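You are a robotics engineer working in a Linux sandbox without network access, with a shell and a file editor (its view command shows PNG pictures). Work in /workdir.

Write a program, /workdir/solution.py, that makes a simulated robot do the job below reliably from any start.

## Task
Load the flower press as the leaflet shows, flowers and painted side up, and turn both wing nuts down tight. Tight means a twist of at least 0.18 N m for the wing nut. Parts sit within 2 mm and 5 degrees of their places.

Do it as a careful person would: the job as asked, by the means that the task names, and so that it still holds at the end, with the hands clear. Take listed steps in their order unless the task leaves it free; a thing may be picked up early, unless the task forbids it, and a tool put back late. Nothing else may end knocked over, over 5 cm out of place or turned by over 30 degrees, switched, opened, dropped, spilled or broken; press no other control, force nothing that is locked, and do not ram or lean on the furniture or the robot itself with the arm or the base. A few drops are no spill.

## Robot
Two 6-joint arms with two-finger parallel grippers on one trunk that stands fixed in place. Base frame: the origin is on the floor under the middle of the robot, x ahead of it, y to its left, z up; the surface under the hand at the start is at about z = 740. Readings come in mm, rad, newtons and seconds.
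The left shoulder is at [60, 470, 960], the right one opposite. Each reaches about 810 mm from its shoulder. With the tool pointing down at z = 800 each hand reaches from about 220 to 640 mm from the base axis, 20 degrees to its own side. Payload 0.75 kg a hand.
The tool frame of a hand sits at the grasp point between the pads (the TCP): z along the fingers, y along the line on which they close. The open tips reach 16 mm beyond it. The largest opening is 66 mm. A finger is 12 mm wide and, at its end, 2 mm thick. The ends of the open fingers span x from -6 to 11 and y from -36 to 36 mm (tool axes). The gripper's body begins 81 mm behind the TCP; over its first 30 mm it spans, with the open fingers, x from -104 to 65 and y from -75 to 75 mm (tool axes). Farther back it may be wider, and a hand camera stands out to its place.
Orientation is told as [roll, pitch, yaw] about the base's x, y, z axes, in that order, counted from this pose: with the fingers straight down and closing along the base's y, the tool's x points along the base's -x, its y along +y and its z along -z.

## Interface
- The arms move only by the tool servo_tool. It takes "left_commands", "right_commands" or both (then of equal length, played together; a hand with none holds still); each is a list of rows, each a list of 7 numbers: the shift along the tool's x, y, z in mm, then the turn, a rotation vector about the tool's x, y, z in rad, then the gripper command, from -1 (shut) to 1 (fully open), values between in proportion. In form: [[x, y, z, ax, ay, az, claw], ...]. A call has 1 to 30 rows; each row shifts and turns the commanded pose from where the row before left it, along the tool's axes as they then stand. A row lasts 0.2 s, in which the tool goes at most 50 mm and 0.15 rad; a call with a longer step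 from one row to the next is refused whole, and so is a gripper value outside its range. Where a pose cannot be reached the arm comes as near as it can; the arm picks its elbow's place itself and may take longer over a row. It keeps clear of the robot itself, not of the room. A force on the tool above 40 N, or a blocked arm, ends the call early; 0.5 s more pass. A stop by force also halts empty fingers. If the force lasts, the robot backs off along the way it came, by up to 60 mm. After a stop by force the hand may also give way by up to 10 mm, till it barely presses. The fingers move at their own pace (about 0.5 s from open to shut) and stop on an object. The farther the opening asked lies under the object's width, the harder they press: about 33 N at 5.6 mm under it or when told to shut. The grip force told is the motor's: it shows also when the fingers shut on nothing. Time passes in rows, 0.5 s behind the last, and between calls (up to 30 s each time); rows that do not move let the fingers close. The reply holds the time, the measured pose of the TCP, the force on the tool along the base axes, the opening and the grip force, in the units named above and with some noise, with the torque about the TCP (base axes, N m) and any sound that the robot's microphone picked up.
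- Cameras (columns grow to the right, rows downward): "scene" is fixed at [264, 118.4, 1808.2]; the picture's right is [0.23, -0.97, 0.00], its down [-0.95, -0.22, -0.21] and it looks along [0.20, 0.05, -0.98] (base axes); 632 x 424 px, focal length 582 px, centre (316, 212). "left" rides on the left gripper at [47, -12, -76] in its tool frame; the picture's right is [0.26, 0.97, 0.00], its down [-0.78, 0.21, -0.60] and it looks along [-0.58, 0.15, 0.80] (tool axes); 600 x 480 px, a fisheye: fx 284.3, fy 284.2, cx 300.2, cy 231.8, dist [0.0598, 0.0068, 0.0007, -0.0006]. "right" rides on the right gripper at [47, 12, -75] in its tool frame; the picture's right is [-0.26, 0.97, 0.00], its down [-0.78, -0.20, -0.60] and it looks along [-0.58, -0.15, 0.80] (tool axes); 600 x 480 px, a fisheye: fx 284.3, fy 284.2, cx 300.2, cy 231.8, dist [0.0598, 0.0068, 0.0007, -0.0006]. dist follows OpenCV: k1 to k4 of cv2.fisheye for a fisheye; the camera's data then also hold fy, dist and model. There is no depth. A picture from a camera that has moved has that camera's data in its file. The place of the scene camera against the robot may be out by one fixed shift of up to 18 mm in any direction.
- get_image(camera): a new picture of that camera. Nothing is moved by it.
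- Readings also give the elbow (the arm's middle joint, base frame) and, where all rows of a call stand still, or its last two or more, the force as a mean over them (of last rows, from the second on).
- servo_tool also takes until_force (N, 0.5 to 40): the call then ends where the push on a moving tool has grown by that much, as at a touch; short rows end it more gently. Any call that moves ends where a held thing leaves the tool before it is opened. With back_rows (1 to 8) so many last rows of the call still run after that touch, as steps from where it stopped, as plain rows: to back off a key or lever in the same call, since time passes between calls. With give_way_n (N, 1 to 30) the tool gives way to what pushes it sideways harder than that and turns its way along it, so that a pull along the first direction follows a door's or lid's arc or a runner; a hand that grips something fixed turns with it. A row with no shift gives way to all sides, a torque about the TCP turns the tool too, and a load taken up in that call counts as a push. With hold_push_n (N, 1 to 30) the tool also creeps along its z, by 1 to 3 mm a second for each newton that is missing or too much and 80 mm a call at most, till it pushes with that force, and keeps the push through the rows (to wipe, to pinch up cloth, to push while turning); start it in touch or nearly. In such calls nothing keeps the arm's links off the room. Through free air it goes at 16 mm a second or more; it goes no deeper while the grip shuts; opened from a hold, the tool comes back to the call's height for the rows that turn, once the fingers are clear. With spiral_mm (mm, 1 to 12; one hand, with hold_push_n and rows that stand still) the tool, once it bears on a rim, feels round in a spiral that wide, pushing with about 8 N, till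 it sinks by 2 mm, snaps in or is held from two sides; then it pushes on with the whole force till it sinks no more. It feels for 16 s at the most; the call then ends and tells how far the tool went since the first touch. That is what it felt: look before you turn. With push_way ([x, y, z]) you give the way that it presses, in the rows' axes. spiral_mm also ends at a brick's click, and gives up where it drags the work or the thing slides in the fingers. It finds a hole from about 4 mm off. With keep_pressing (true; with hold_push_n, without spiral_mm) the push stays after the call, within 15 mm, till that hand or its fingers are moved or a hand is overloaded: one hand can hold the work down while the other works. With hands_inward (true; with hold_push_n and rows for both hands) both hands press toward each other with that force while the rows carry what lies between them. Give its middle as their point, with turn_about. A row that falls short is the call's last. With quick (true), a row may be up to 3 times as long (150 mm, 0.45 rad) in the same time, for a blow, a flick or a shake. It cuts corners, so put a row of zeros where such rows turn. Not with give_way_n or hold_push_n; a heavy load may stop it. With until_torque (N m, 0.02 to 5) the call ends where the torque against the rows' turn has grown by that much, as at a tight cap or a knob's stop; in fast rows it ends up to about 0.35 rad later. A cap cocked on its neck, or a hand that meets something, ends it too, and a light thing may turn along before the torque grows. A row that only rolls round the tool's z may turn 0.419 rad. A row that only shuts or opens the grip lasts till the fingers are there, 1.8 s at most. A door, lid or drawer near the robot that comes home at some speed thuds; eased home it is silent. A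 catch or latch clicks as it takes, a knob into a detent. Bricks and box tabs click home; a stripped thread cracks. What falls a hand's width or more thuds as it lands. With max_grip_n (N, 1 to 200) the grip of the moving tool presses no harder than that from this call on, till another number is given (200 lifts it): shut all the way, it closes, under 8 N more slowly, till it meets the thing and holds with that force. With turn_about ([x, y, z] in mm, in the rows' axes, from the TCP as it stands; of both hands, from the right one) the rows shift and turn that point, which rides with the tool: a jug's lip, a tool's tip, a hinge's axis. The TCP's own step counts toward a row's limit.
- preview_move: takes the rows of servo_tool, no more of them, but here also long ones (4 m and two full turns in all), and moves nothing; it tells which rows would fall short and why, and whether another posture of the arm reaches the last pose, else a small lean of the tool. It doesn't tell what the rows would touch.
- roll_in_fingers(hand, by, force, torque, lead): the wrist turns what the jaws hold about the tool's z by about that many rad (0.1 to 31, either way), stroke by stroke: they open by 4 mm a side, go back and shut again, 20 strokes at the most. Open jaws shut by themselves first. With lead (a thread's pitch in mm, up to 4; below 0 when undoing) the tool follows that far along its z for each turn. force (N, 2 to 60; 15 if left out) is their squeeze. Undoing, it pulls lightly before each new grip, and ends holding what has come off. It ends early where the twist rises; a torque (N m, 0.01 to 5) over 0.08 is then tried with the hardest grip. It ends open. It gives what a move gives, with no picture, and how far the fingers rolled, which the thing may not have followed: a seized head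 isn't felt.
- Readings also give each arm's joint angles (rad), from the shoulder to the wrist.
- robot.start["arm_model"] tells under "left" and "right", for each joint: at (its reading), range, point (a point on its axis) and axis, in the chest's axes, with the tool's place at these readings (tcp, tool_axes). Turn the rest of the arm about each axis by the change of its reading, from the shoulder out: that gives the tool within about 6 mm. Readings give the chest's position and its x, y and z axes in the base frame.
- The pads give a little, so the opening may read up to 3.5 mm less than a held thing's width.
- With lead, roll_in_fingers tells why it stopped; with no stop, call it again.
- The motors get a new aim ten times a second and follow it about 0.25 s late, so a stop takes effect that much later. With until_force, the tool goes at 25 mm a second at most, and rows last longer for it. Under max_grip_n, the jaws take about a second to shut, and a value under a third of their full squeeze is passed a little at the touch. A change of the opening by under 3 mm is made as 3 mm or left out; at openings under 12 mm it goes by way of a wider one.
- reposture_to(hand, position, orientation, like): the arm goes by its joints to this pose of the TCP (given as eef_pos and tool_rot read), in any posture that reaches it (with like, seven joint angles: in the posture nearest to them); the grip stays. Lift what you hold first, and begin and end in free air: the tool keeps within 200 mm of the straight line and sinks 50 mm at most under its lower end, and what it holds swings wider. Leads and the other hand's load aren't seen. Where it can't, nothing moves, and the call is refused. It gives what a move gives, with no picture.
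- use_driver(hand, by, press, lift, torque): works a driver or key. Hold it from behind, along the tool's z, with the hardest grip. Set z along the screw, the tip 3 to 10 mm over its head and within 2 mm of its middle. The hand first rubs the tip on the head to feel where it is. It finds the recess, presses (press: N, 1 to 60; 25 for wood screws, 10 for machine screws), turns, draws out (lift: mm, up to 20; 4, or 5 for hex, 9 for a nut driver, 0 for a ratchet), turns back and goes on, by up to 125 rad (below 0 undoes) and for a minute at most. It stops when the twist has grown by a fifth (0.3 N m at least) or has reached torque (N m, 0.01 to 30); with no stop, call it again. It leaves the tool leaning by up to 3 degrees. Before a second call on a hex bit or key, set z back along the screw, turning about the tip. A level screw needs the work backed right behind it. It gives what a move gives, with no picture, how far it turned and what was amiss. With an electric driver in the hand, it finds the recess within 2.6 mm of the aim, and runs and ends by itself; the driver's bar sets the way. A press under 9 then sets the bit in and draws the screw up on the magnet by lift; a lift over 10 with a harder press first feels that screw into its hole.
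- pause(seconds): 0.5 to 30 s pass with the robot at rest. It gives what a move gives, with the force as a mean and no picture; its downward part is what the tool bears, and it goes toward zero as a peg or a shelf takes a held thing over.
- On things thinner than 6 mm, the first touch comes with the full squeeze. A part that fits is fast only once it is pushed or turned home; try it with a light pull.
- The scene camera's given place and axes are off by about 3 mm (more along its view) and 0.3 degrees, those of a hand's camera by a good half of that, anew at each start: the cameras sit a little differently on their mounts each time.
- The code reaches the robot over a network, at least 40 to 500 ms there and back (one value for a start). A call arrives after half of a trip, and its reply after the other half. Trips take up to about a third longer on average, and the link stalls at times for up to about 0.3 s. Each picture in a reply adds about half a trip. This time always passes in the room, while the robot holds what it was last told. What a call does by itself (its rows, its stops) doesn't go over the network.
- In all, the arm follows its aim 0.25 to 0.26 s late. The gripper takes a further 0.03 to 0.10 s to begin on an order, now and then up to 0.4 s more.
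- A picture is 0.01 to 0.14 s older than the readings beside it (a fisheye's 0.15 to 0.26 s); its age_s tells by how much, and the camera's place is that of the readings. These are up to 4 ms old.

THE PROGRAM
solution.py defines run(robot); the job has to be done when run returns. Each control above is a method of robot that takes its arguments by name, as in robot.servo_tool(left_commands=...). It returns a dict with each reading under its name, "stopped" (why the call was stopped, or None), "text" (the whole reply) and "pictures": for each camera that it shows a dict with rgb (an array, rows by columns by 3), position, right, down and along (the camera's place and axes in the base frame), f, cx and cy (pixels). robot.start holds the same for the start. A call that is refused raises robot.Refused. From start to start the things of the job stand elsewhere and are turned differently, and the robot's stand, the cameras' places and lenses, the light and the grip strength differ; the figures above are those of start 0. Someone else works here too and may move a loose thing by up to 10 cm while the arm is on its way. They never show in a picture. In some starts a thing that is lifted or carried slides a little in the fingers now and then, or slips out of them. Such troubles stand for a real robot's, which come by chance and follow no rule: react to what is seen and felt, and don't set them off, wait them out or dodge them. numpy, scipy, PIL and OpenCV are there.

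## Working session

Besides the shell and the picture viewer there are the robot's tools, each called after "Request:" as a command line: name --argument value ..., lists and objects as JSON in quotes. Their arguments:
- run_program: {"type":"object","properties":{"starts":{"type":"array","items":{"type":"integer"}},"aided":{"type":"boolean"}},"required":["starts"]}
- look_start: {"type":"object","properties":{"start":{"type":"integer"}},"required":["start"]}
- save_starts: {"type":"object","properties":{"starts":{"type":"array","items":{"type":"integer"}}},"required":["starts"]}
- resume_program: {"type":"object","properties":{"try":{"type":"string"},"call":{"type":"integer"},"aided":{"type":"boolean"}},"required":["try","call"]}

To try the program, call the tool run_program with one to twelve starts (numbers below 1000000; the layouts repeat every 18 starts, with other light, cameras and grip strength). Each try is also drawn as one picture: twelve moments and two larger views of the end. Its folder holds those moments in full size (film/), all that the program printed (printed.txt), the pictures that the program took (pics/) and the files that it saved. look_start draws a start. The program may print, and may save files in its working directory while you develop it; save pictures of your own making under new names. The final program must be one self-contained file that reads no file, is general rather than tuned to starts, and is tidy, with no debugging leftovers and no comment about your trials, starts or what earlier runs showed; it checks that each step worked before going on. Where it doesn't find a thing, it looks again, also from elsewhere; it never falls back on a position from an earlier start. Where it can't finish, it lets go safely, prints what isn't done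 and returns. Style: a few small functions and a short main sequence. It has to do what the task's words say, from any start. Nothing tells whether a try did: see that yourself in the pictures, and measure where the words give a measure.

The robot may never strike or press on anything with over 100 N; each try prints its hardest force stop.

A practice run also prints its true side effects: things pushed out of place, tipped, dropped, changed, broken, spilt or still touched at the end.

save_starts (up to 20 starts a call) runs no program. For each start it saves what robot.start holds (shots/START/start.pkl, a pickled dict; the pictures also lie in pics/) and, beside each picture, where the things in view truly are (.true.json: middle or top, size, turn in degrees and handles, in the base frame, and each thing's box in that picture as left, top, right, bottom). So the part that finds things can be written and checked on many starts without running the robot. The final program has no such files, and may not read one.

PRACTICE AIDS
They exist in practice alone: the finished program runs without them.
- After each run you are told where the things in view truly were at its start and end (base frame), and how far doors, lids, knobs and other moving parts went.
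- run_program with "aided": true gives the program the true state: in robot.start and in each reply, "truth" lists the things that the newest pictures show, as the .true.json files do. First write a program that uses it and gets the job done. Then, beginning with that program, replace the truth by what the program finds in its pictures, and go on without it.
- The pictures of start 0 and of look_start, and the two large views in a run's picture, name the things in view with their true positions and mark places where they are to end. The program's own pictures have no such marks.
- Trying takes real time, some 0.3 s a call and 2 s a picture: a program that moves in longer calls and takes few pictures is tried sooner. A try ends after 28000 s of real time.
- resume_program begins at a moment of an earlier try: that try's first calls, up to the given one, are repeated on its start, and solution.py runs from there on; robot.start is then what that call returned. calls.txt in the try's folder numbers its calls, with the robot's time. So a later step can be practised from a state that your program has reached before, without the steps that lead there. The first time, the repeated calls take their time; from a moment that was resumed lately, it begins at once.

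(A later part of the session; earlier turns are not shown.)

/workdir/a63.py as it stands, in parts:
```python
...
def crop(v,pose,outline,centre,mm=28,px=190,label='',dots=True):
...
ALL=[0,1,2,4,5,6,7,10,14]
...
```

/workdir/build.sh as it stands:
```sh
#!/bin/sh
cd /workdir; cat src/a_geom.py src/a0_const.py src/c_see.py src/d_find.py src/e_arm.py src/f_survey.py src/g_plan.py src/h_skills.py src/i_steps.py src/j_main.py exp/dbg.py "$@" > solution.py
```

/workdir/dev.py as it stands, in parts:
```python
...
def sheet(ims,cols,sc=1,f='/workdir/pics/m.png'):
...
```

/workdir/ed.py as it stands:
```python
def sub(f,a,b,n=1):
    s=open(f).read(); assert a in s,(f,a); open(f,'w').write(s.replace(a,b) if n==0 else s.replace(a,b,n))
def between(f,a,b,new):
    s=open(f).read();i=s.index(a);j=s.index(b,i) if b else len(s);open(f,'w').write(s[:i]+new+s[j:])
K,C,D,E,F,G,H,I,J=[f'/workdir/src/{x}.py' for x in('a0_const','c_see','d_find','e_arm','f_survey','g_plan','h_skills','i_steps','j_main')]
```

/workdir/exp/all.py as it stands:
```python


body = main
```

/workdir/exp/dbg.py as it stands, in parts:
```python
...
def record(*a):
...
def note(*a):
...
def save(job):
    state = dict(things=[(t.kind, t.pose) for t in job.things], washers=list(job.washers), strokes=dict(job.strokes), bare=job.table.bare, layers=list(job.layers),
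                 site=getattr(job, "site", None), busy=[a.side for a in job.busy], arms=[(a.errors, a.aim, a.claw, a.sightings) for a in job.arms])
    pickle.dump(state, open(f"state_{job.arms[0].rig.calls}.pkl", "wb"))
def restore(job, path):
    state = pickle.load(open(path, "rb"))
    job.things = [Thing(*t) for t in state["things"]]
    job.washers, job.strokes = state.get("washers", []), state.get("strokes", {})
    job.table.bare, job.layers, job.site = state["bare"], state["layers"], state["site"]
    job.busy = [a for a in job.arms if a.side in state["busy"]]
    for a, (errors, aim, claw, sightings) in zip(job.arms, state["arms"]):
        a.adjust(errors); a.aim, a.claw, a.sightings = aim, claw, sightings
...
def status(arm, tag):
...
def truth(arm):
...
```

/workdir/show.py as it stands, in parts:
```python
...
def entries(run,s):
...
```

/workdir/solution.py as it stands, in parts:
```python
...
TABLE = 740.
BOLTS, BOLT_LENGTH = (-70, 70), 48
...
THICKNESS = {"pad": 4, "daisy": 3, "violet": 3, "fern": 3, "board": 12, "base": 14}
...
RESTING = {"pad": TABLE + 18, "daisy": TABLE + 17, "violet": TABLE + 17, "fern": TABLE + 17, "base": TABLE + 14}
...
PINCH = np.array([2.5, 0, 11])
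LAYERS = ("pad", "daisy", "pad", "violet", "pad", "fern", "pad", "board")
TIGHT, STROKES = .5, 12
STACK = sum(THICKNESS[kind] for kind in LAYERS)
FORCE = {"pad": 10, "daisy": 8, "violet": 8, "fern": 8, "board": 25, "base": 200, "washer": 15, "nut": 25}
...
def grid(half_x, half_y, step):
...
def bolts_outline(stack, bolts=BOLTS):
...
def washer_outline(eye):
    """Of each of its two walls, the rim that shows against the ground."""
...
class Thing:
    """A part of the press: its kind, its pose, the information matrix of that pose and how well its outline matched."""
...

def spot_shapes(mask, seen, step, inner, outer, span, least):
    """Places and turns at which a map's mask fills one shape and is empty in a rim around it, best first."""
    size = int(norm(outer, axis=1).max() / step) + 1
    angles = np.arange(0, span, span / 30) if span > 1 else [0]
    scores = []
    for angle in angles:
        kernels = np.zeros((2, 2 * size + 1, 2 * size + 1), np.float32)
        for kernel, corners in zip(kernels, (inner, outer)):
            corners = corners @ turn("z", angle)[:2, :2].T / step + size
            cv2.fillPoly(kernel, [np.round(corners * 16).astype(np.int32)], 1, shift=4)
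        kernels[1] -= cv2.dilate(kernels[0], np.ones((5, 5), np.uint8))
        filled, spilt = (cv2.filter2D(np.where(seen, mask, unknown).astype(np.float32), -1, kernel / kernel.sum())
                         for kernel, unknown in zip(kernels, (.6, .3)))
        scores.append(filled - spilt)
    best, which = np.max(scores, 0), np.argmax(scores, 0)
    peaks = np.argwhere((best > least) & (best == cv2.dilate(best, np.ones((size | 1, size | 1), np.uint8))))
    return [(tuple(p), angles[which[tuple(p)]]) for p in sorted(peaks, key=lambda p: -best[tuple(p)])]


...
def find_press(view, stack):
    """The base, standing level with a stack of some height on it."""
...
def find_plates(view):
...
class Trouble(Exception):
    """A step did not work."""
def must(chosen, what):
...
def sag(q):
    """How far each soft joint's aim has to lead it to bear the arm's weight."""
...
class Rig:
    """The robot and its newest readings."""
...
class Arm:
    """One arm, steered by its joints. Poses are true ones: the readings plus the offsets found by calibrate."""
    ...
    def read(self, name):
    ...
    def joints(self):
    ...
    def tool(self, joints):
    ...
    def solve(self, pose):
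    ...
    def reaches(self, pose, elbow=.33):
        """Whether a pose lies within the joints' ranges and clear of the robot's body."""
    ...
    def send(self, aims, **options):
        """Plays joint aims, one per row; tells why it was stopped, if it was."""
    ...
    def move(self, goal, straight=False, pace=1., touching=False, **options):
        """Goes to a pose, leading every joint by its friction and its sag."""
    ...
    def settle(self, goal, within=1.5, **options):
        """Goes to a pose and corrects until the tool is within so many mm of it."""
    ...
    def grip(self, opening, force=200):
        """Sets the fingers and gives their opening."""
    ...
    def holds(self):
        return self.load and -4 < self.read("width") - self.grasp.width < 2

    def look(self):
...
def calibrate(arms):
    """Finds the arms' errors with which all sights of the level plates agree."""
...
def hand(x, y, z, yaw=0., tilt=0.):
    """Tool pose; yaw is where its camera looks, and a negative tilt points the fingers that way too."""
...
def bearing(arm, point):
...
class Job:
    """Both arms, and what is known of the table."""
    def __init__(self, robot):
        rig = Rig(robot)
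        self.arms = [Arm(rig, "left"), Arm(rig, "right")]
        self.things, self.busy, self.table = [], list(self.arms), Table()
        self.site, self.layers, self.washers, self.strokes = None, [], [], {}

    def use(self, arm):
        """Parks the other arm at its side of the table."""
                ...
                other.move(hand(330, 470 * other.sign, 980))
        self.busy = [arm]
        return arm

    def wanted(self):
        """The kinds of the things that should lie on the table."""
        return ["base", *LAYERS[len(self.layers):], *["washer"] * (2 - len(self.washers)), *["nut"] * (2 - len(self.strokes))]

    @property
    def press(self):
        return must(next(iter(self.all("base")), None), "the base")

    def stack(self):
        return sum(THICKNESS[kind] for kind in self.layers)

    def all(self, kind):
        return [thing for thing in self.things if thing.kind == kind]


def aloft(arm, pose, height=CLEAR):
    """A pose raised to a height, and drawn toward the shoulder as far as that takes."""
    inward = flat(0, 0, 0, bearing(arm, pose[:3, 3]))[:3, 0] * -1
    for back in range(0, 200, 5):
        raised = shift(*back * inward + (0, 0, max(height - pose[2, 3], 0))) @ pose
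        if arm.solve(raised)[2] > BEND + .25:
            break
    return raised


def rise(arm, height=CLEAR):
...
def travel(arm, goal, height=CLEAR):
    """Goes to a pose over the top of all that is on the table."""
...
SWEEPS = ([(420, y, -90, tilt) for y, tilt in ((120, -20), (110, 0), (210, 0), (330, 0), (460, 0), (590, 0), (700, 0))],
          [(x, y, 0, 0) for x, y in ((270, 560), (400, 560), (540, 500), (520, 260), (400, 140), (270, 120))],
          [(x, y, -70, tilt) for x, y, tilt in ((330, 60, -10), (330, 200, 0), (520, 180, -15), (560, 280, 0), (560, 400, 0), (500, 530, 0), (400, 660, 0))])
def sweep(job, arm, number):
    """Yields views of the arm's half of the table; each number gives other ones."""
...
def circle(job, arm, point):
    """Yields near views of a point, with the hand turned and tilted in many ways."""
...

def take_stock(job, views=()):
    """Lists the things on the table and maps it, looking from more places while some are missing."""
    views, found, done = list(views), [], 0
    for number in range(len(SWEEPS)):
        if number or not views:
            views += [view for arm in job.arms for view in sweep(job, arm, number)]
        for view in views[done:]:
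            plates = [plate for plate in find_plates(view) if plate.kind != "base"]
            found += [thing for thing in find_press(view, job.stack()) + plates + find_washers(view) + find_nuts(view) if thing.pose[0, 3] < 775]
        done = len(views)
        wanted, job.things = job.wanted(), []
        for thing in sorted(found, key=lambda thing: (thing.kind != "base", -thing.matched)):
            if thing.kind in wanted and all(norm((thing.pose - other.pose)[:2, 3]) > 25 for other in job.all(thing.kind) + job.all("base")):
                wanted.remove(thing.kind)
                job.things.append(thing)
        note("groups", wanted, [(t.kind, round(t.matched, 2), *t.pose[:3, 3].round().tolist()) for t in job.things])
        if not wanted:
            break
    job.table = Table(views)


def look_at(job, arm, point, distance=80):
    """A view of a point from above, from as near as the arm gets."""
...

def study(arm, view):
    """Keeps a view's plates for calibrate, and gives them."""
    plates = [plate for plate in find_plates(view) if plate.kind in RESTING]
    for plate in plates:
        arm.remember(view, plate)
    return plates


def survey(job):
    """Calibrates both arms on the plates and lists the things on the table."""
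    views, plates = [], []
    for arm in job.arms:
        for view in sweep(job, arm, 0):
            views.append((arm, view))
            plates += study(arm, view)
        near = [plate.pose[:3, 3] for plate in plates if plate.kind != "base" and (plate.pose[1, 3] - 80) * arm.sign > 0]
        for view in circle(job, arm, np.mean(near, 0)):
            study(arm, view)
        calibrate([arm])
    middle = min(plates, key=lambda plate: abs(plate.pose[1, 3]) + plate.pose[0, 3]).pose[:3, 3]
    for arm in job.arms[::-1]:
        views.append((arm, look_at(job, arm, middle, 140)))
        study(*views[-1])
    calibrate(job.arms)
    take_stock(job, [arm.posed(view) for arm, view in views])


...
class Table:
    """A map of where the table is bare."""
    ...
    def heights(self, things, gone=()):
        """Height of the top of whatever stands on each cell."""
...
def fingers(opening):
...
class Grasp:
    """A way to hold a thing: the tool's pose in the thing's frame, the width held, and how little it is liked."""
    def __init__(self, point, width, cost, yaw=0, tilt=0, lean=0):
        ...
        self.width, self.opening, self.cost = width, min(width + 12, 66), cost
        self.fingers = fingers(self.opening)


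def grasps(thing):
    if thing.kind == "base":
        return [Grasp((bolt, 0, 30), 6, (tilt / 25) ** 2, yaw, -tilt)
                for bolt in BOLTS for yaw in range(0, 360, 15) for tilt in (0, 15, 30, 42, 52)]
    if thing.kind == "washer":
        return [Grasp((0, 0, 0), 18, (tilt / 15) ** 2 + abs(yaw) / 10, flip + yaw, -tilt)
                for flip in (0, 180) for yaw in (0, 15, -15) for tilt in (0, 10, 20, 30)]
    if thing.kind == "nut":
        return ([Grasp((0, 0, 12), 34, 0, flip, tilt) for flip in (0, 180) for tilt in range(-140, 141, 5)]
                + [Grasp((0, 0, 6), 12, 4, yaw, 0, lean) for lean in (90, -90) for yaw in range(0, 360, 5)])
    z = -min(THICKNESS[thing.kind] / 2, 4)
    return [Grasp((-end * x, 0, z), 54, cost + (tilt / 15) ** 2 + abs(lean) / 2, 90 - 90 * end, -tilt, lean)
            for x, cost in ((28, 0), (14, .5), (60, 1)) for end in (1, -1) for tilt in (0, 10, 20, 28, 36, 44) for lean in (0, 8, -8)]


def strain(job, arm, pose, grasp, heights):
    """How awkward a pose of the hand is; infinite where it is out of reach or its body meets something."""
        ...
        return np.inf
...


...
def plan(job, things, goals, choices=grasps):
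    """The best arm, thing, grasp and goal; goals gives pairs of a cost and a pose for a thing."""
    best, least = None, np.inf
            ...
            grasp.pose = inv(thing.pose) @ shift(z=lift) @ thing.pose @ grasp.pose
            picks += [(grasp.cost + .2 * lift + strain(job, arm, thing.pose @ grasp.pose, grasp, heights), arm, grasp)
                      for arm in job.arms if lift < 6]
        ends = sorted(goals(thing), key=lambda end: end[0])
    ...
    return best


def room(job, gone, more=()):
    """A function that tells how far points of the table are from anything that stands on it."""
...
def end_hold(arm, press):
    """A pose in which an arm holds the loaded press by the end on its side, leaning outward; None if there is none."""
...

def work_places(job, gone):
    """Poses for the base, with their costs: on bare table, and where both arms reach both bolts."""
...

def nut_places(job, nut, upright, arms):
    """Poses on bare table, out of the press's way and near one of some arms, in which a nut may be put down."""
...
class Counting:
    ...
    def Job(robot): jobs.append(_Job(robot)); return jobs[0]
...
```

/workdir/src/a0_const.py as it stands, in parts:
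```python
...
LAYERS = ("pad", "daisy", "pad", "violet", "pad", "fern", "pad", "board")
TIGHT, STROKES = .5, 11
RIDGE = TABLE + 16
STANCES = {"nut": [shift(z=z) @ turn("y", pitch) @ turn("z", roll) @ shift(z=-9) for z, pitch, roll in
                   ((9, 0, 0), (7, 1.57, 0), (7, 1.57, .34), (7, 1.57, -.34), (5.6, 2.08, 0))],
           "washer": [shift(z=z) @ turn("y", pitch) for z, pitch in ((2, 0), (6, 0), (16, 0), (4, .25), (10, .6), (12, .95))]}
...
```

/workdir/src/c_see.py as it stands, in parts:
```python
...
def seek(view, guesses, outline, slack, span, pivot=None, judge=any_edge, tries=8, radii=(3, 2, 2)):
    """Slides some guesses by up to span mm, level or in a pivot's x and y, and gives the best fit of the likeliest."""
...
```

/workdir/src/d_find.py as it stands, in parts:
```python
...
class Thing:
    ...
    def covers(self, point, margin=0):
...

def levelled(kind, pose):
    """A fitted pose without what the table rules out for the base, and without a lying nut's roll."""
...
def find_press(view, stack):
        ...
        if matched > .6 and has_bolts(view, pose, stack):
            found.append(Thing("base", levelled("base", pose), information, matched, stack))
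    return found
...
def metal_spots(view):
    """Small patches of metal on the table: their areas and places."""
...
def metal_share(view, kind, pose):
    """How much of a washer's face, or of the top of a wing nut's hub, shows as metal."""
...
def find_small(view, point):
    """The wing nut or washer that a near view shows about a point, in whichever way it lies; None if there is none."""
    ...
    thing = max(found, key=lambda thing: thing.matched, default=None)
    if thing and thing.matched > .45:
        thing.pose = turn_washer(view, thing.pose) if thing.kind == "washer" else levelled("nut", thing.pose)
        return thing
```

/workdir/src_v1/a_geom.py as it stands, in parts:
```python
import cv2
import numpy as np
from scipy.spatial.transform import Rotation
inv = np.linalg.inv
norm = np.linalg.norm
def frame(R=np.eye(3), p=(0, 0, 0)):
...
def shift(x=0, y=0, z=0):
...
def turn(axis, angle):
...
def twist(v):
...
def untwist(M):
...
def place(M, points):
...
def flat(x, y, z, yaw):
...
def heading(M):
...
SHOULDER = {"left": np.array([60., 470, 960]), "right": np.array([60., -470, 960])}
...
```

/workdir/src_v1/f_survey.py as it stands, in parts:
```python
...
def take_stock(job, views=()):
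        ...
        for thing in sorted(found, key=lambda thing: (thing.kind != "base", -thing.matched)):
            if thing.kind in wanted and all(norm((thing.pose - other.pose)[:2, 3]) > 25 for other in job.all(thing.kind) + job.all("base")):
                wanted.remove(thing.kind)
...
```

```bash
cd /workdir; cat > p5.py <<'E'
from ed import *
sub(K,'TIGHT, STROKES = .5, 11','TIGHT, STROKES = .5, 12')
between(D,'def levelled','def spot_shapes','''def standing(pose):
    """A fitted pose of the base, set level on the table with its x axis to the left."""
    return flat(*pose[:2, 3], RESTING["base"], heading(pose) % np.pi)


def unrolled(pose):
    """A wing nut's pose; if it lies, then turned about its axis until its wings are level."""
    return pose @ turn("z", np.arctan(pose[2, 1] / pose[2, 0])) if pose[2, 2] < .7 else pose


''')
sub(D,'levelled("base", pose)','standing(pose)')
sub(D,'levelled("nut", thing.pose)','unrolled(thing.pose)')
sub(D,'thing.matched > .45:','thing.matched > .43:')

# survey
sub(F,'''        self.site, self.layers, self.washers, self.strokes = None, [], [], {}
''','''        self.site, self.layers, self.washers, self.strokes, self.tight = None, [], [], {}, []
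        self.mishaps, self.dice = 0, np.random.default_rng(0)
''')
between(F,'    def wanted(self):','    @property','''    def missing(self):
        """The kinds of the things that should lie on the table and are not listed."""
        kinds = ["base", *LAYERS[len(self.layers):], *["washer"] * (2 - len(self.washers)), *["nut"] * (2 - len(self.strokes))]
        return Counter(kinds) - Counter(thing.kind for thing in self.things)

    def admit(self, thing):
        """Lists a thing if one of its kind is missing and it is not listed yet."""
        if thing.kind in self.missing() and all(norm((thing.pose - other.pose)[:2, 3]) > 17 for other in self.all(thing.kind, "base")):
            self.things.append(thing)

''')
between(F,'    def all(self, kind):','def aloft','''    def all(self, *kinds):
        return [thing for thing in self.things if thing.kind in kinds]


''')
sub('/workdir/src/a_geom.py','import cv2\n','from collections import Counter\n\nimport cv2\n')
between(F,'def take_stock','def study','''def look_at(job, arm, point, distance=90):
    """A view of a point from above, from as near as the arm gets, and from another side after each mishap."""
    poses = (hand(*point, bearing(arm, point) + yaw, tilt) @ shift(15, 0, -distance - back) for back in (0, 50, 100, 150)
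             for tilt in (0, -.3, -.6, -.8) for yaw in np.roll((0, .6, -.6, 1.2, -1.2), job.mishaps))
    travel(job.use(arm), next((pose for pose in poses if arm.reaches(pose)), arm.pose()), TABLE + 130)
    return arm.look()


def look_for_small(job, views, known):
    """Goes near the known places and the likeliest patches of metal until all washers and wing nuts are listed."""
    spots = sorted((spot for view in views for spot in metal_spots(view)), key=lambda spot: max(spot[1][0] - 600, 0) - spot[0])
    visited = []
    for spot in known + [spot for _, spot in spots if spot[0] < 730]:
        if len(visited) == 14 or not job.missing().keys() & STANCES.keys():
            break
        if not any(thing.covers(spot, 3) for thing in job.things) and all(norm((spot - other)[:2]) > 20 for other in visited):
            visited.append(spot)
            view = look_at(job, job.arms[int(spot[1] < 0)], (*spot[:2], TABLE + 10))
            thing = find_small(view, spot)
            note("small", spot, thing and (thing.kind, round(thing.matched, 2), thing.pose[:3, 3], thing.pose[2, 2].round(2)))
            thing and record("fit", thing.kind, thing.pose)
            if thing:
                job.admit(thing)


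def take_stock(job, fresh=()):
    """Lists the things on the table and maps it, looking from more places while some are missing."""
    known = [thing.pose[:3, 3] for thing in job.all(*STANCES)]
    views, plates, job.things = [], [], []
    for number in range(len(SWEEPS)):
        if number or not fresh:
            fresh = [view for arm in job.arms for view in sweep(job, arm, number)]
        views += fresh
        for view in fresh:
            plates += find_press(view, job.stack()) + [plate for plate in find_plates(view) if plate.kind != "base"]
        job.things = job.all(*STANCES)
        for plate in sorted(plates, key=lambda plate: (plate.kind != "base", -plate.matched)):
            if plate.pose[0, 3] < 775:
                job.admit(plate)
        look_for_small(job, views, known)
        note("groups", dict(job.missing()), [(t.kind, round(float(t.matched), 2), *t.pose[:3, 3].round().tolist()) for t in job.things])
        if not job.missing():
            break
    job.table = Table(views)


''')
sub(F,'''        for view in circle(job, arm, np.mean(near, 0)):''','''        if not near:
            raise Trouble(f"the {arm.side} hand's camera shows no plate")
        for view in circle(job, arm, np.mean(near, 0)):''')

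# planning
between(G,'def grasps','def strain','''def grasps(thing):
    if thing.kind == "base" and thing.stack < STACK:
        return [Grasp((bolt, 0, max(thing.stack + 13, 30)), 6, (tilt / 25) ** 2, yaw, -tilt)
                for bolt in BOLTS for yaw in range(0, 360, 15) for tilt in (0, 15, 30, 42, 52)]
    if thing.kind == "washer":
        return [Grasp((0, 0, 0), 18, (tilt / 15) ** 2 + abs(yaw) / 10, flip + yaw, -tilt)
                for flip in (0, 180) for yaw in (0, 15, -15, 30, -30) for tilt in (0, 10, 20, 30, 40, -20, -40)]
    if thing.kind == "nut":
        return ([Grasp((0, 0, 12), 33, 0, flip, tilt) for flip in (0, 180) for tilt in range(-160, 161, 5)]
                + [Grasp((0, 0, 6), 11, 4, yaw, 0, lean) for lean in (90, -90) for yaw in range(0, 360, 5)])
    z = thing.stack - min(THICKNESS[thing.kind] / 2, 4)
    return [Grasp((-end * x, 0, z), 54, cost + (tilt / 15) ** 2 + abs(lean) / 2, 90 - 90 * end, -tilt, lean)
            for x, cost in ((28, 0), (14, .5), (60, 1)) for end in (1, -1) for tilt in (0, 10, 20, 28, 36, 44) for lean in (0, 8, -8)]


''')
sub(G,'''            picks += [(grasp.cost + .2 * lift + strain(job, arm, thing.pose @ grasp.pose, grasp, heights), arm, grasp)
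                      for arm in job.arms if lift < 6]''','''            cost = grasp.cost + .2 * lift + job.mishaps * job.dice.random() / 2
            picks += [(cost + strain(job, arm, thing.pose @ grasp.pose, grasp, heights), arm, grasp) for arm in job.arms if lift < 7]''')
sub(G,'''goals gives pairs of a cost and a pose for a thing."""''','''goals gives pairs of a cost and a pose for a thing. Mishaps vary the choice."""''')
between(G,'def work_places','def nut_places','''def workable(job, press):
    """Whether each arm reaches the bolt on its side and can hold its end of the press."""
    bolts = place(press, [(bolt, 0, 0) for bolt in BOLTS])
    return all(norm((bolts - SHOULDER[arm.side])[:, :2], axis=1).min() < 565 and end_hold(arm, press) is not None for arm in job.arms)


def work_places(job, gone):
    """The best poses for the base, with their costs: on bare table, near both arms and with room to drift."""
    distance, places = room(job, gone), []
    for x, y, yaw in product(range(257, 400, 4), range(-90, 91, 15), (0, -.1, .1, -.2, .2, -.3, .3)):
        pose = flat(x, y, RESTING["base"], np.pi / 2 + yaw)
        gap = distance(place(pose, grid(85, 27, 9).reshape(-1, 3))).min()
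        if gap > 4 and workable(job, shift(-2) @ pose):
            far = np.array([norm((place(pose, (bolt, 0, 0)) - shoulder)[:2]) for bolt in BOLTS for shoulder in SHOULDER.values()])
            places.append((max(35 - gap, 0) / 8 + 10 / gap + np.maximum(far - 590, 0).sum() / 20 + abs(x - 277) / 100 + abs(y) / 100 + abs(yaw)
                           + sum(not workable(job, shift(-drift) @ pose) for drift in (6, 10)) * .7, pose))
    return sorted(places, key=lambda place: place[0])[:8]


''')
sub('/workdir/src/a_geom.py','from collections import Counter\n','from collections import Counter\nfrom itertools import product\n')
E
python p5.py; cat > src/h_skills.py <<'E'


# ---------------------------------------------------------------- handling things

DIP = np.eye(6)[1]


def refit(view, thing):
    """Measures a thing anew, near where it is thought to lie."""
    if thing.kind in THICKNESS:
        pose, _, matched = seek(view, [thing.pose], thing.outline, (10, 10, 3, .04, .04, .1), 8, radii=(10, 6, 3, 2, 2))
    else:
        rolls = (0, -.34, .34) if thing.kind == "nut" else (0,)
        pose, _, matched = seek(view, [thing.pose @ turn("z", roll) for roll in rolls], thing.outline, (3, 3, .5, .02, .02, .1), 6)
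    note("refit", thing.kind, untwist(inv(thing.pose) @ pose) * (1, 1, 1, 1e3, 1e3, 1e3), round(matched, 2))
    record("fit", thing.stack or thing.kind, pose)
    if matched < FAIR[thing.kind]:
        raise Trouble(f"the {thing.kind} is not where it was")
    thing.pose = unrolled(pose) if thing.kind == "nut" else pose


def in_hand(arm):
    """Measures how the load sits in the fingers, in which it may have tipped; tells whether it was seen well."""
    view, load, pinch = arm.look(), arm.load, arm.pose() @ shift(*PINCH)
    tilts = np.arange(-4, 5) * (.15 if load.kind == "nut" else .03) if load.kind != "washer" else (0,)
    guesses = [pinch @ turn("y", tilt) @ shift(*-PINCH) @ arm.held @ turn("z", roll)
               for tilt in tilts for roll in ((0, -.3, .3) if load.kind == "nut" else (0,))]
    if load.kind in THICKNESS:
        pose, _, matched = seek(view, guesses, load.outline, (2, 2, 2, .15, .15, .05), 5, pinch, radii=(8, 5, 3, 2, 2))
    else:
        pose, _, matched = seek(view, guesses, load.outline, (2, 1, .4, .02, .1, .02), 4, pinch)
        record("fit", load.kind, pose)
        pose = pose @ turn("z", -heading(inv(arm.pose() @ arm.held) @ pose))
    note("in hand", load.kind, untwist(inv(pinch) @ pose @ inv(arm.held) @ shift(*PINCH)) * (1, 1, 1, 1e3, 1e3, 1e3), round(matched, 2), arm.read("width"), (inv(arm.pose()) @ pose)[:3, 3])
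    load.kind in THICKNESS and record("fit", load.kind, pose)
    if not arm.holds() or load.kind in THICKNESS and matched < FAIR[load.kind]:
        raise Trouble(f"the {load.kind} is not in the fingers")
    if matched > FAIR[load.kind]:
        arm.held = inv(arm.pose()) @ pose
    return matched > FAIR[load.kind]


def take(job, arm, thing, grasp):
    """Shuts the fingers on a thing, measuring it on the way; for a low thing their tips rest on the table."""
    job.use(arm).grip(grasp.opening)
    travel(arm, aloft(arm, thing.pose @ grasp.pose @ shift(z=-55), 0))
    for back, within in ((18, 3), (0, 1.2)):
        refit(arm.look(), thing)
        if arm.settle(thing.pose @ grasp.pose @ shift(z=-back), within, straight=True, pace=.4):
            raise Trouble(f"the hand was stopped on its way to the {thing.kind}")
    if thing.kind in STANCES and place(thing.pose @ grasp.pose, grasp.fingers)[:, 2].min() < TABLE + 3:
        arm.move(shift(z=-3) @ thing.pose @ grasp.pose, straight=True, pace=.1, touching=True)
    arm.held = inv(arm.pose()) @ thing.pose
    note("at grasp", untwist(inv(thing.pose @ grasp.pose) @ arm.pose()) * (1, 1, 1, 1e3, 1e3, 1e3))
    arm.grip(0, FORCE[thing.kind])
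    arm.grasp = grasp
    if not grasp.fits(arm.read("width")):
        note("width", arm.read("width"))
        raise Trouble(f"the fingers missed the {thing.kind}")


def pick(job, arm, thing, grasp):
    take(job, arm, thing, grasp)
    arm.load = thing
    if rise(arm, arm.pose()[2, 3] + 30):
        raise Trouble(f"the {thing.kind} did not come up")
    in_hand(arm)


def release(arm):
    """Opens the fingers and draws them back."""
    arm.grip(arm.grasp.opening)
    arm.load = None
    arm.move(aloft(arm, arm.pose() @ shift(z=-50), 0), straight=True, pace=.5)


def set_down(arm, goal):
    thing = arm.load
    travel(arm, shift(z=25) @ goal @ inv(arm.held))
    in_hand(arm)
    arm.settle(shift(z=5) @ goal @ inv(arm.held), 2, straight=True, pace=.4)
    arm.move(shift(z=-.5) @ goal @ inv(arm.held), straight=True, pace=.15, touching=True)
    note("set down", untwist(inv(goal) @ arm.pose() @ arm.held) * (1, 1, 1, 1e3, 1e3, 1e3))
    release(arm)
    thing.pose = goal


def carry(job, arm, thing, grasp, goal):
    """Moves a thing to another place on the table, and gives a view of it there."""
    pick(job, arm, thing, grasp)
    job.table.bare |= job.table.heights([], [thing]) <= TABLE
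    set_down(arm, goal)
    return look_at(job, arm, (*goal[:2, 3], TABLE + 10), 90 if thing.kind == "nut" else 130)


def move_nut(job, arm, nut, grasp, goal):
    found = find_small(carry(job, arm, nut, grasp, goal), goal[:3, 3])
    note("small", goal[:3, 3], goal[2, 2].round(2), found and (found.kind, round(found.matched, 2), found.pose[:3, 3], found.pose[2, 2].round(2)))
    found and record("fit", found.kind, found.pose)
    if not found or found.kind != "nut":
        raise Trouble("the wing nut is not where it was put")
    nut.pose = found.pose


def measure_press(job, view, bolts=()):
    """Measures the press by its outline, and then more finely by some of its bolts."""
    guesses = [job.press.pose @ turn("z", yaw) for yaw in (0, -.02, .02, -.05, .05)]
    pose, _, matched = seek(view, guesses, job.press.outline, (5, 5, 1.5, .003, .003, .05), 9, radii=(5, 3, 2, 2))
    note("press", untwist(inv(job.press.pose) @ pose) * (1, 1, 1, 1e3, 1e3, 1e3), round(matched, 2))
    if matched < .42:
        record("fit", job.stack(), pose)
        raise Trouble("the press is not where it was")
    if bolts:
        guesses = [pose @ turn("z", yaw) for yaw in np.arange(-2, 3) * .006 * (len(bolts) - 1)]
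        slack = (.5, .5, .1, .001, .001, .007 * len(bolts) - .006)
        pose = seek(view, guesses, bolts_outline(job.stack(), bolts), slack, 3.5, judge=outer_edge, tries=1)[0]
        note("bolts", untwist(inv(guesses[2]) @ pose) * (1, 1, 1, 1e3, 1e3, 1e3))
    record("fit", job.stack(), pose)
    job.press.pose = standing(pose)
    return pose


def look_at_press(job, arm):
    return measure_press(job, look_at(job, arm, job.press.pose[:3, 3] + (0, 0, job.stack())))


def line_up(arm, goal, holes):
    """Stops just above a pose, such that a dip of the shoulder alone takes the holes to their places."""
    targets = place(goal, holes)

    def miss(q):
        a, b = (place(arm.tool(q + dip * DIP), holes) for dip in (0, .01))
        return (a + (b - a) * (targets - a)[:, 2:] / (b - a)[:, 2:] - targets)[:, :2].ravel()

    arm.settle(arm.tool(arm.solve(goal) - .01 * DIP), 1.5, pace=.3)
    for attempt in range(20):
        q = arm.joints()
        error = miss(q)
        if abs(error).max() < .25 + .025 * attempt:
            break
        slopes = np.stack([miss(q + 1e-4 * e) - error for e in np.eye(6)[3:]], 1) / 1e-4
        q[3:] -= np.linalg.lstsq(slopes, error, rcond=.05)[0]
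        arm.move(arm.tool(q))
    note("lined up", attempt, error, (place(arm.pose(), holes) - targets)[:, 2])


def thread_on(arm, goal, holes):
    """Lowers the load's holes over the bolts' tips, which they meet at goal; tells whether they went on."""
    line_up(arm, goal @ inv(arm.held), place(arm.held, holes))
    q, level = arm.joints(), arm.solve(goal @ inv(arm.held))[1]
    for dip in (.015, .026, .036):
        q[1] = level + dip
        arm.move(arm.tool(q), pace=.04, touching=True)
        in_hand(arm)
        sunk = (place(goal, holes) - place(arm.pose() @ arm.held, holes))[:, 2]
        note("SUNK", arm.load.kind, sunk, dip, arm.read("contact_force"))
        if sunk.min() > (1 if arm.load.kind == "nut" else 2.5):
            return True
    return False


def fit_on(job, arm, thing, grasp, goal, bolts):
    """Fetches a part and threads it on bolts, which the empty hand first measures from where it will bring the part."""
    depth = THICKNESS.get(thing.kind, 2 * (thing.kind == "washer"))
    on_tips = inv(job.press.pose) @ goal
    on_tips[2, 3] = BOLT_LENGTH - .5 + depth
    job.use(arm).grip(66)
    if len(bolts) == 1:
        look_at_press(job, arm)
    travel(arm, shift(z=6) @ job.press.pose @ on_tips @ grasp.pose)
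    goal = measure_press(job, arm.look(), bolts) @ on_tips
    pick(job, arm, thing, grasp)
    travel(arm, shift(z=12) @ goal @ inv(arm.held))
    if not in_hand(arm) or not thread_on(arm, goal, [(bolt - np.mean(bolts), 0, -depth) for bolt in bolts]):
        raise Trouble(f"the {thing.kind} did not go onto the press")


def slide_down(job, arm, top):
    """Lowers the load along the bolts until its top is at a height above the base, and lets it go."""
    depth = (arm.pose() @ arm.held)[2, 3] - RESTING["base"] - top
    arm.move(shift(z=-depth) @ arm.pose(), straight=True, pace=.2, touching=True)
    if arm.load.kind in THICKNESS and arm.holds():
        in_hand(arm)
    job.things.remove(arm.load)
    release(arm)


def washer_seated(job, view, bolt):
    """Whether a view shows a washer that lies flat around a bolt."""
    seat = measure_press(job, view) @ shift(bolt, 0, STACK + 2)
    pose, _, matched = seek(view, [seat], lambda eye: washer_outline(eye)[:40], (1, 1, .5, .01, .01, .01), 2)
    note("seated", (inv(seat) @ pose)[:3, 3], round(matched, 2), round(metal_share(view, "washer", pose), 2))
    record("fit", "washer", pose)
    return matched > .45 and metal_share(view, "washer", pose) > .7


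def tamp(job, arm, bolt):
    """Pushes a washer that hangs on a bolt down with the fingertips."""
    goal = shift(*place(job.press.pose, (bolt, 0, STACK + 6))) @ frame(arm.pose()[:3, :3]) @ shift(*-PINCH)
    arm.grip(11)
    arm.settle(shift(z=22) @ goal, straight=True, pace=.4)
    arm.move(goal, straight=True, pace=.15, touching=True)
    release(arm)


def nut_on_bolt(job, arm, bolt):
    """Measures a wing nut that sits on its bolt."""
    view = arm.look()
    seat = measure_press(job, view) @ shift(bolt, 0, STACK + 1 + max(STROKES - job.strokes[bolt], 0) / 2)
    pose, _, matched = seek(view, [seat @ turn("z", yaw) for yaw in np.arange(0, np.pi, .1)], nut_outline, (1, 1, 1.5, .01, .01, .1), 1.5)
    note("nut", (inv(seat) @ pose)[:3, 3].round(1), "in tool", (inv(arm.pose()) @ pose)[:3, 3].round(1), round(heading(pose), 2), round(matched, 2), truth(arm))
    record("fit", "nut", pose)
    if matched < .3:
        raise Trouble("the wing nut is not on its bolt")
    return pose


def steady(job, arm):
    """Holds the painted board by its end."""
    look_at_press(job, arm)
    goal = must(end_hold(arm, job.press.pose), "hold of the press")
    arm.grip(66)
    travel(arm, goal @ shift(z=-25))
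    if arm.settle(goal, 1.5, straight=True, pace=.4) or abs(arm.grip(0, FORCE["board"]) - 54) > 3:
        raise Trouble("the fingers missed the board")
    arm.send([arm.aim + .015 * DIP] * 2)


def stroke(arm, step):
    """Pushes the wings round with the fingers' edges; tells whether the twist rose to that of a tight nut."""
    arm.grip(20)
    aim, careful, tight = arm.aim + .008 * DIP, 0, False
    while not tight and arm.aim[5] < (2.5 if careful > 0 else 2.1):
        stopped = arm.roll(aim, arm.aim[5] + .03 if careful > 0 else min(arm.aim[5] + 15 * step, 2.2), step, until_torque=.17)
        torque = arm.read("torque")[2]
        (stopped or torque > .25) and status(arm, "roll")
        careful = 6 if stopped or torque > .3 else careful - 1
        tight = torque > TIGHT
    arm.roll(aim, arm.joints()[5] - .3, .1)
    arm.grip(48)
    arm.roll(aim - .008 * DIP, -1.7, .4)
    return tight
E
cat > src/i_steps.py <<'E'


# ---------------------------------------------------------------- the steps of the job

def stand_nuts(job):
    """Stands the wing nuts that can be reached on their hubs, out of the press's way; a far one is first drawn nearer."""
    for nut in [nut for nut in job.all("nut") for _ in range(4)]:
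        if nut.pose[2, 2] < .7 or Thing("base", job.site).covers(nut.pose[:3, 3], 15):
            chosen = (plan(job, [nut], lambda nut: nut_places(job, nut, True, job.arms))
                      or plan(job, [nut], lambda nut: nut_places(job, nut, False, job.arms)))
            if chosen:
                move_nut(job, *chosen)


def clear_site(job):
    """Chooses where the press is to be loaded, and gets the wing nuts ready beside it."""
    job.site = must(next(iter(work_places(job, [*job.all("nut"), job.press])), None), "the base to a bare place")[1]
    stand_nuts(job)


def bring_base(job):
    """Carries the base, by a bolt, to where both hands reach it well, and calibrates both arms on it."""
    def places(base):
        return [(cost + (1 - flip * pose[:3, 0] @ base.pose[:3, 0]) / 2, pose @ turn("z", np.arccos(flip)))
                for cost, pose in work_places(job, [base]) for flip in (1, -1)]

    arm, base, grasp, goal = must(plan(job, [job.press], places), "the base")
    measure_press(job, carry(job, arm, base, grasp, goal))
    job.site = standing(goal)
    for arm in sorted(job.arms, key=lambda other: other is not arm):
        arm.sightings = [sighting for sighting in arm.sightings if sighting[0] != "base"]
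        study(arm, look_at(job, arm, base.pose[:3, 3], 130))
    calibrate(job.arms)


def slide_back(job):
    """Slides the press back to its place, if it has been dragged or moved to where a hand cannot work on it."""
    if norm((job.press.pose - job.site)[:2, 3]) > 25 or len(job.strokes) == 2 and not workable(job, shift(-1) @ job.press.pose):
        arm, press, grasp, goal = must(plan(job, [job.press], lambda press: [(0, job.site)]), "the press")
        take(job, arm, press, grasp)
        arm.settle(goal @ inv(arm.held), 2, straight=True, pace=.3)
        press.pose = standing(arm.pose() @ arm.held)
        release(arm)
        look_at_press(job, arm)


def add_layer(job, kind):
    top = job.stack() + THICKNESS[kind] + (2 if kind == "board" else 5)
    goals = [(0, job.press.pose @ flat(0, 0, top, flip)) for flip in (0, np.pi)]
    arm, *chosen = must(plan(job, job.all(kind), lambda plate: goals), f"the {kind}")
    fit_on(job, arm, *chosen, BOLTS)
    slide_down(job, arm, top)
    job.layers.append(kind)
    job.press.stack = job.stack()
    measure_press(job, arm.look())


def add_washer(job, bolt):
    if job.mishaps and washer_seated(job, look_at(job, sides(job, bolt)[0], place(job.press.pose, (bolt, 0, STACK))), bolt):
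        return job.washers.append(bolt)
    goals = [(0, job.press.pose @ flat(bolt, 0, STACK + 7, yaw)) for yaw in np.radians(np.arange(0, 360, 15))]
    arm, *chosen = must(plan(job, job.all("washer"), lambda washer: goals), "a washer")
    fit_on(job, arm, *chosen, [bolt])
    slide_down(job, arm, STACK + 7)
    for again in range(3):
        if again:
            tamp(job, arm, bolt)
        if washer_seated(job, arm.look(), bolt):
            return job.washers.append(bolt)
    raise Trouble("the washer does not lie around its bolt")


def sides(job, bolt):
    """The arm on a bolt's side, and the other one."""
    return job.arms[::np.sign(bolt)]


def nut_to_bolt(job, bolt):
    """A plan to bring a standing wing nut to a bolt with the hand upright."""
    holds = [Grasp((PINCH[0] * side, 0, 12), 33, 0, 90 + 90 * side) for side in (1, -1)]
    goals = [(0, job.press.pose @ flat(bolt, 0, BOLT_LENGTH, yaw)) for yaw in np.radians(np.arange(0, 360, 30))]
    return plan(job, [nut for nut in job.all("nut") if nut.pose[2, 2] > .7], lambda nut: goals, lambda nut: holds)


def start_nut(job, bolt):
    """Sets a wing nut on a bolt and turns it on, held by its wings' tips and pressed down."""
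    stand_nuts(job)
    if not nut_to_bolt(job, bolt):
        move_nut(job, *must(plan(job, job.all("nut"), lambda nut: nut_places(job, nut, True, sides(job, bolt)[:1])), "a wing nut"))
    arm, nut, grasp, goal = must(nut_to_bolt(job, bolt), "a wing nut")
    fit_on(job, arm, nut, grasp, goal @ turn("z", arm.solve(goal @ grasp.pose)[5] + 2.4), [bolt])
    q = arm.joints()
    arm.roll(q + sag(q) + .025 * DIP, 2.5, .1)
    status(arm, "started")
    arm.send([arm.joints() + sag(arm.joints())] * 2)
    in_hand(arm)
    foot = (inv(measure_press(job, arm.look())) @ arm.pose() @ arm.held)[:3, 3]
    note("FOOT", foot, truth(arm))
    if norm(foot[:2] - (bolt, 0)) > 3.5:
        arm.roll(arm.aim, -2.7, .1)
        raise Trouble("the wing nut missed its bolt")
    release(arm)
    job.things.remove(nut)
    job.strokes[bolt] = 0
    nut_on_bolt(job, arm, bolt)


def tighten(job, bolt):
    """Turns a wing nut down with the hand on its side, while the other hand keeps the press from turning along."""
    arm, other = sides(job, bolt)
    steady(job, other)
    job.busy = [arm, other]
    seat = place(job.press.pose, (bolt, 0, STACK + 2))
    arm.grip(48)
    travel(arm, hand(*seat + (0, 0, 50), bearing(arm, seat) + 1.7))
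    for _ in range(STROKES + 8):
        nut, left = nut_on_bolt(job, arm, bolt), STROKES - job.strokes[bolt]
        across = (hand(*nut[:2, 3], seat[2] + 20 + max(left / 2 - 3, 0), heading(nut) + quarter) for quarter in (-np.pi / 2, np.pi / 2))
        if arm.settle(min(across, key=lambda pose: abs(arm.solve(pose)[5] + 1.1)), 1.5, straight=True, pace=.6):
            raise Trouble("the hand was stopped on its way to the wing nut")
        job.strokes[bolt] += 1
        if stroke(arm, .14 if left > 3 else .04):
            note("TIGHT after", job.strokes[bolt])
            if left > 4:
                raise Trouble("the wing nut stuck before it was down")
            job.tight.append(bolt)
            return let_go(job)
    raise Trouble("the wing nut did not come tight")


def let_go(job):
    """Puts back what a hand still holds, and lifts the hands clear."""
    for arm in job.busy:
        with suppress(Trouble):
            if arm.holds():
                set_down(arm, arm.load.pose)
        arm.load = None
        arm.grip(min(arm.read("width") + 12, 66))
        rise(arm)
E
cat > src/j_main.py <<'E'


def steps_left(job):
    """The leaflet's steps that are still to do, in their order: words, function and argument."""
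    return ([(f"lay on the {kind}", add_layer, kind) for kind in LAYERS[len(job.layers):]]
            + [(words, step, bolt) for words, step, done in (("put on a washer", add_washer, job.washers),
                                                             ("start a wing nut", start_nut, job.strokes),
                                                             ("tighten a wing nut", tighten, job.tight))
               for bolt in BOLTS if bolt not in done])


def next_step(job):
    for _, step, argument in steps_left(job)[:1]:
        note("STEP", step.__name__, argument, "t", job.rig.reply["time"], "call", job.rig.calls)
        slide_back(job)
        step(job, argument)


def attempt(job, step):
    """Does a step; where it goes wrong, frees the hands, looks over the table anew and tries again."""
    for job.mishaps in range(6):
        step is next_step or note("STEP", step.__name__, "- t", job.rig.reply["time"], "call", job.rig.calls)
        save(job)
        try:
            if job.mishaps and step is not survey:
                take_stock(job)
            step(job)
            return True
        except (Trouble, job.rig.robot.Refused) as why:
            note("TROUBLE", why)
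            print(f"Trouble: {why}.")
            let_go(job)
    return False


def main(robot):
    job = Job(robot)
    if all(attempt(job, step) for step in (survey, clear_site, bring_base)):
        while steps_left(job) and attempt(job, next_step):
            pass
    job.use(None)
    left = [words for words, _, _ in steps_left(job)]
    note("END", job.rig.reply["time"], left)
    print("Not done: " + "; ".join(left) + "." if left else "The press is loaded and both wing nuts are tight.")
E
python - <<'E'
from ed import *
sub('/workdir/src/a_geom.py','from itertools','from contextlib import suppress\nfrom itertools')
sub(F,'''        rig = Rig(robot)
        self.arms = [Arm(rig, "left"), Arm(rig, "right")]''','''        self.rig = Rig(robot)
        self.arms = [Arm(self.rig, "left"), Arm(self.rig, "right")]''')
sub(E,'return self.load and -4 < self.read("width") - self.grasp.width < 2','return self.load and self.grasp.fits(self.read("width"))')
sub(G,'''        self.fingers = fingers(self.opening)
''','''        self.fingers = fingers(self.opening)

    def fits(self, width):
        return -4 < width - self.width < 2
''')
open(K,'a').write('FAIR = {"pad": .6, "daisy": .6, "violet": .6, "fern": .6, "board": .6, "base": .45, "washer": .42, "nut": .45}\n')
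sub('exp/dbg.py','things=[(t.kind, t.pose) for t in job.things],','things=[(t.kind, t.pose) for t in job.things], tight=list(job.tight),')
sub('exp/dbg.py','''    job.busy = [a for''','''    job.tight = state.get("tight", [])
    for t in job.all("base"): t.stack, t.pose = job.stack(), standing(t.pose)
    job.busy = [a for''')
E
./build.sh exp/all.py; python -c "exec(open('solution.py').read())"
```

```text
(no output)
```

```bash
cd /workdir; python - <<'E'
from ed import *
sub(F,'[:2, 3]) > 17 for other','[:2, 3]) > 25 for other')
E
./build.sh exp/all.py; cat > a91.py <<'E'
from a63 import *
import re
N=[]
def note(*a): N.append(a)
class A:
    def __init__(s,v,kind,held): s.v=v;s.load=Thing(kind,None);s.held=held
    def look(s): return s.v
    def pose(s): return s.v.tool
    def holds(s): return True
    def read(s,n): return 0
rng=np.random.default_rng(0)
if sys.argv[1]=='0':
  for pre in('in hand ','refit '):
    R=[]
    for s,e,f,n,T in list(fits('026',ALL,pre))[::3]:
        k=f[1]
        if k not in THICKNESS: continue
        v=view(e);old=f[2]
        try:
            if pre=='refit ':
                t=Thing(k,old@twist(rng.normal(size=6)*(3,3,1.5,.01,.01,.02)));refit(v,t);new=t.pose
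            else:
                a=A(v,k,shift(*PINCH)@twist(rng.normal(size=6)*(2,.5,1.5,.01,.05,.01))@shift(*-PINCH)@inv(v.tool)@old);in_hand(a);new=v.tool@a.held
        except Trouble as x: print(s,k,x,N[-1][3]);continue
        H=[(b,0,0) for b in BOLTS];d=place(new,H)-place(old,H);R.append((abs(d[:,:2]).max(),abs(d[:,2]).max(),N[-1][3]))
    print(pre,len(R));print(np.percentile(R,[0,50,90,97,100],0).T)
else:
  class J:
    def __init__(s,pose,stack): s.press=Thing('base',pose,stack=stack);s.strokes={b:6 for b in BOLTS}
    def stack(s): return s.press.stack
  ims=[]
  for s in ALL:
    L=entries('026',s);step=None
    for e in L:
        if e[0]=='truth': T=e[1]
        if e[0]=='pic': pic=e
        if e[0]=='note' and e[1].startswith('STEP'): step=e[1].split()
        if e[0]=='fit' and step[1]=='add_washer' and e[1]==37 and pic[5]<60:
            v=view(pic);b=int(step[2]);b=b if heading(e[2])>0 else -b
            j=J(standing(e[2]),37);r=washer_seated(j,v,b);seat=j.press.pose@shift(b,0,39)
            W=[t for t in T or [] if t['name']=='washer' and norm(np.array(t['centre'][:2])-seat[:2,3])<15]
            print(s,r,*N[-1][1:],[(t['tilt'],t['centre'][2]) for t in W],end=' | ')
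            ims.append(crop(v,seat,washer_outline,(0,0,0),20,120,str(r)))
  sheet(ims,12)
  truth=lambda a:''
  M=[]
  for s,e,f,n,T in []: pass
  L=entries('025',8)
  for e in L:
    if e[0]=='pic': pic=e
    if e[0]=='fit' and e[1]==37: P=standing(e[2])
    if e[0]=='fit' and e[1]=='nut' and e[2][2,3]>785 and pic[5]>40:
        v=view(pic);j=J(P,37);b=70*int(np.sign((inv(P)@e[2])[0,3]));p=nut_on_bolt(j,A(v,'nut',None),b)
        M.append((N[-2][2],N[-1][5],round(((heading(p)-heading(e[2]))+1.57)%np.pi-1.57,2)))
  print();print(np.array(M).T)
E
(python a91.py 0 >o1 2>&1 & python a91.py 1 > o2 2>&1; wait); cat o1 o2
```

```text
in hand pad [-0.25  0.08 -0.92 -0.83 26.37 -3.35] 0.92 0 [-24.39  -0.13   9.85]
Traceback (most recent call last):
  File "/workdir/a91.py", line 25, in <module>
    H=[(b,0,0) for b in BOLTS];d=place(new,H)-place(old,H);R.append((abs(d[:,:2]).max(),abs(d[:,2]).max(),N[-1][3]))
                                                                                                          ~^^^^
IndexError: list index out of range
press [-0.4  -0.04  0.44  0.92  1.69 -7.17] 0.66
seated [-0.45  1.13  0.16] 0.58 1.0
Traceback (most recent call last):
  File "/workdir/a91.py", line 42, in <module>
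    print(s,r,*N[-1][1:],[(t['tilt'],t['centre'][2]) for t in W],end=' | ')
               ~^^^^
IndexError: list index out of range
```

View /workdir/pics/m.png

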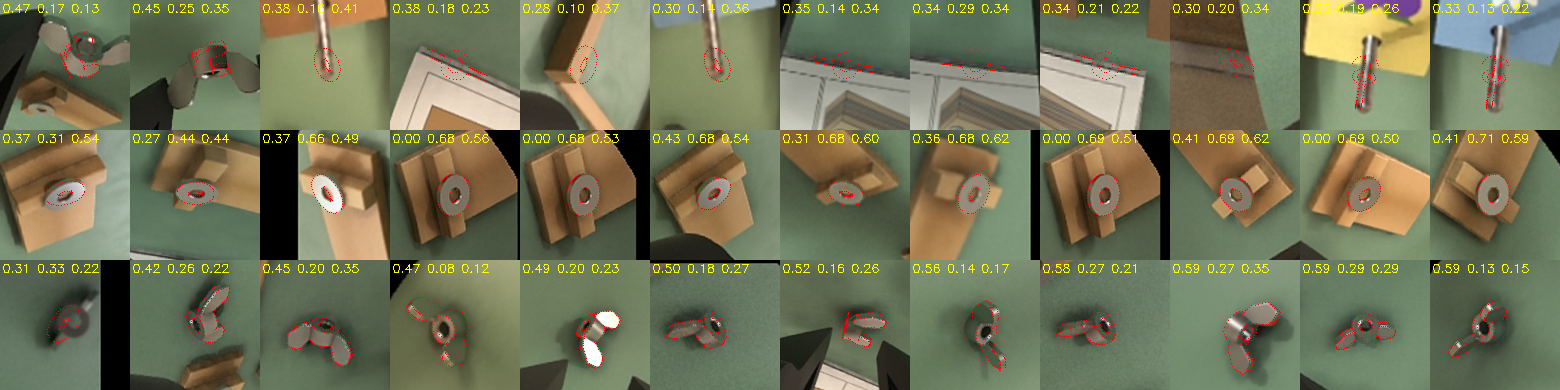

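```bash
cd /workdir; sed -i 's/^def note(\*a): N.append(a)/import dev2\ndev2.note=lambda *a:N.append(a);dev2.truth=lambda a:""/' a91.py; (python a91.py 0 >o1 2>&1 & python a91.py 1 > o2 2>&1; wait); cat o1 o2
```

```text
in hand  101
[[0.   0.01 0.1  0.56 1.09]
 [0.   0.02 0.07 0.87 2.39]
 [0.69 0.91 0.94 0.95 0.96]]
refit  57
[[0.   0.01 0.13 0.59 0.73]
 [0.   0.02 0.26 0.75 3.78]
 [0.72 0.93 0.96 0.96 0.96]]
0 True [-0.45  1.13  0.16] 0.58 1.0 [(44, 800.0)] | 0 True [ 1.05 -0.45 -0.01] 0.81 1.0 [(0, 791.0)] | 1 True [-3.48 -0.52 -0.17] 0.83 1.0 [(0, 791.0)] | 1 True [ 0.64 -0.03 -0.1 ] 0.79 1.0 [(0, 791.0)] | 4 True [ 1.12 -1.54  0.03] 0.83 1.0 [(0, 791.0)] | 4 True [ 0.54 -0.86 -0.07] 0.83 1.0 [(0, 791.0)] | 5 True [ 0.98  0.24 -0.04] 0.83 1.0 [(0, 791.0)] | 5 True [ 0.39 -0.19  0.01] 0.81 1.0 [(0, 791.0)] | 6 True [-0.2  -1.26 -0.12] 0.83 1.0 [(0, 791.0)] | 6 True [ 0.04 -0.65 -0.14] 0.83 1.0 [(0, 791.0)] | 7 True [ 0.94 -1.1  -0.14] 0.83 1.0 [(0, 791.0)] | 7 True [ 0.93 -0.74 -0.04] 0.75 1.0 [(0, 791.0)] | 14 True [ 0.68 -0.74 -0.19] 0.83 1.0 [(0, 791.0)] | 14 True [ 0.03 -0.26 -0.07] 0.81 1.0 [(0, 791.0)] | 
[[ 0.67  0.6   0.59  0.61  0.61  0.58  0.69  0.74  0.7   0.68  0.72  0.73  0.71  0.71  0.69  0.69  0.71  0.72  0.71  0.71  0.71  0.72]
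 [ 0.85  0.63  0.66  0.63  0.62  0.7   0.87  0.59  0.6   0.57  0.59  0.62  0.59  0.66  0.67  0.67  0.62  0.65  0.62  0.61  0.76  0.69]
 [ 0.    0.01  0.01  0.01  0.02  0.    0.    0.01 -0.   -0.01 -0.01  0.   -0.01 -0.   -0.   -0.   -0.   -0.   -0.    0.01  0.01  0.02]]
```

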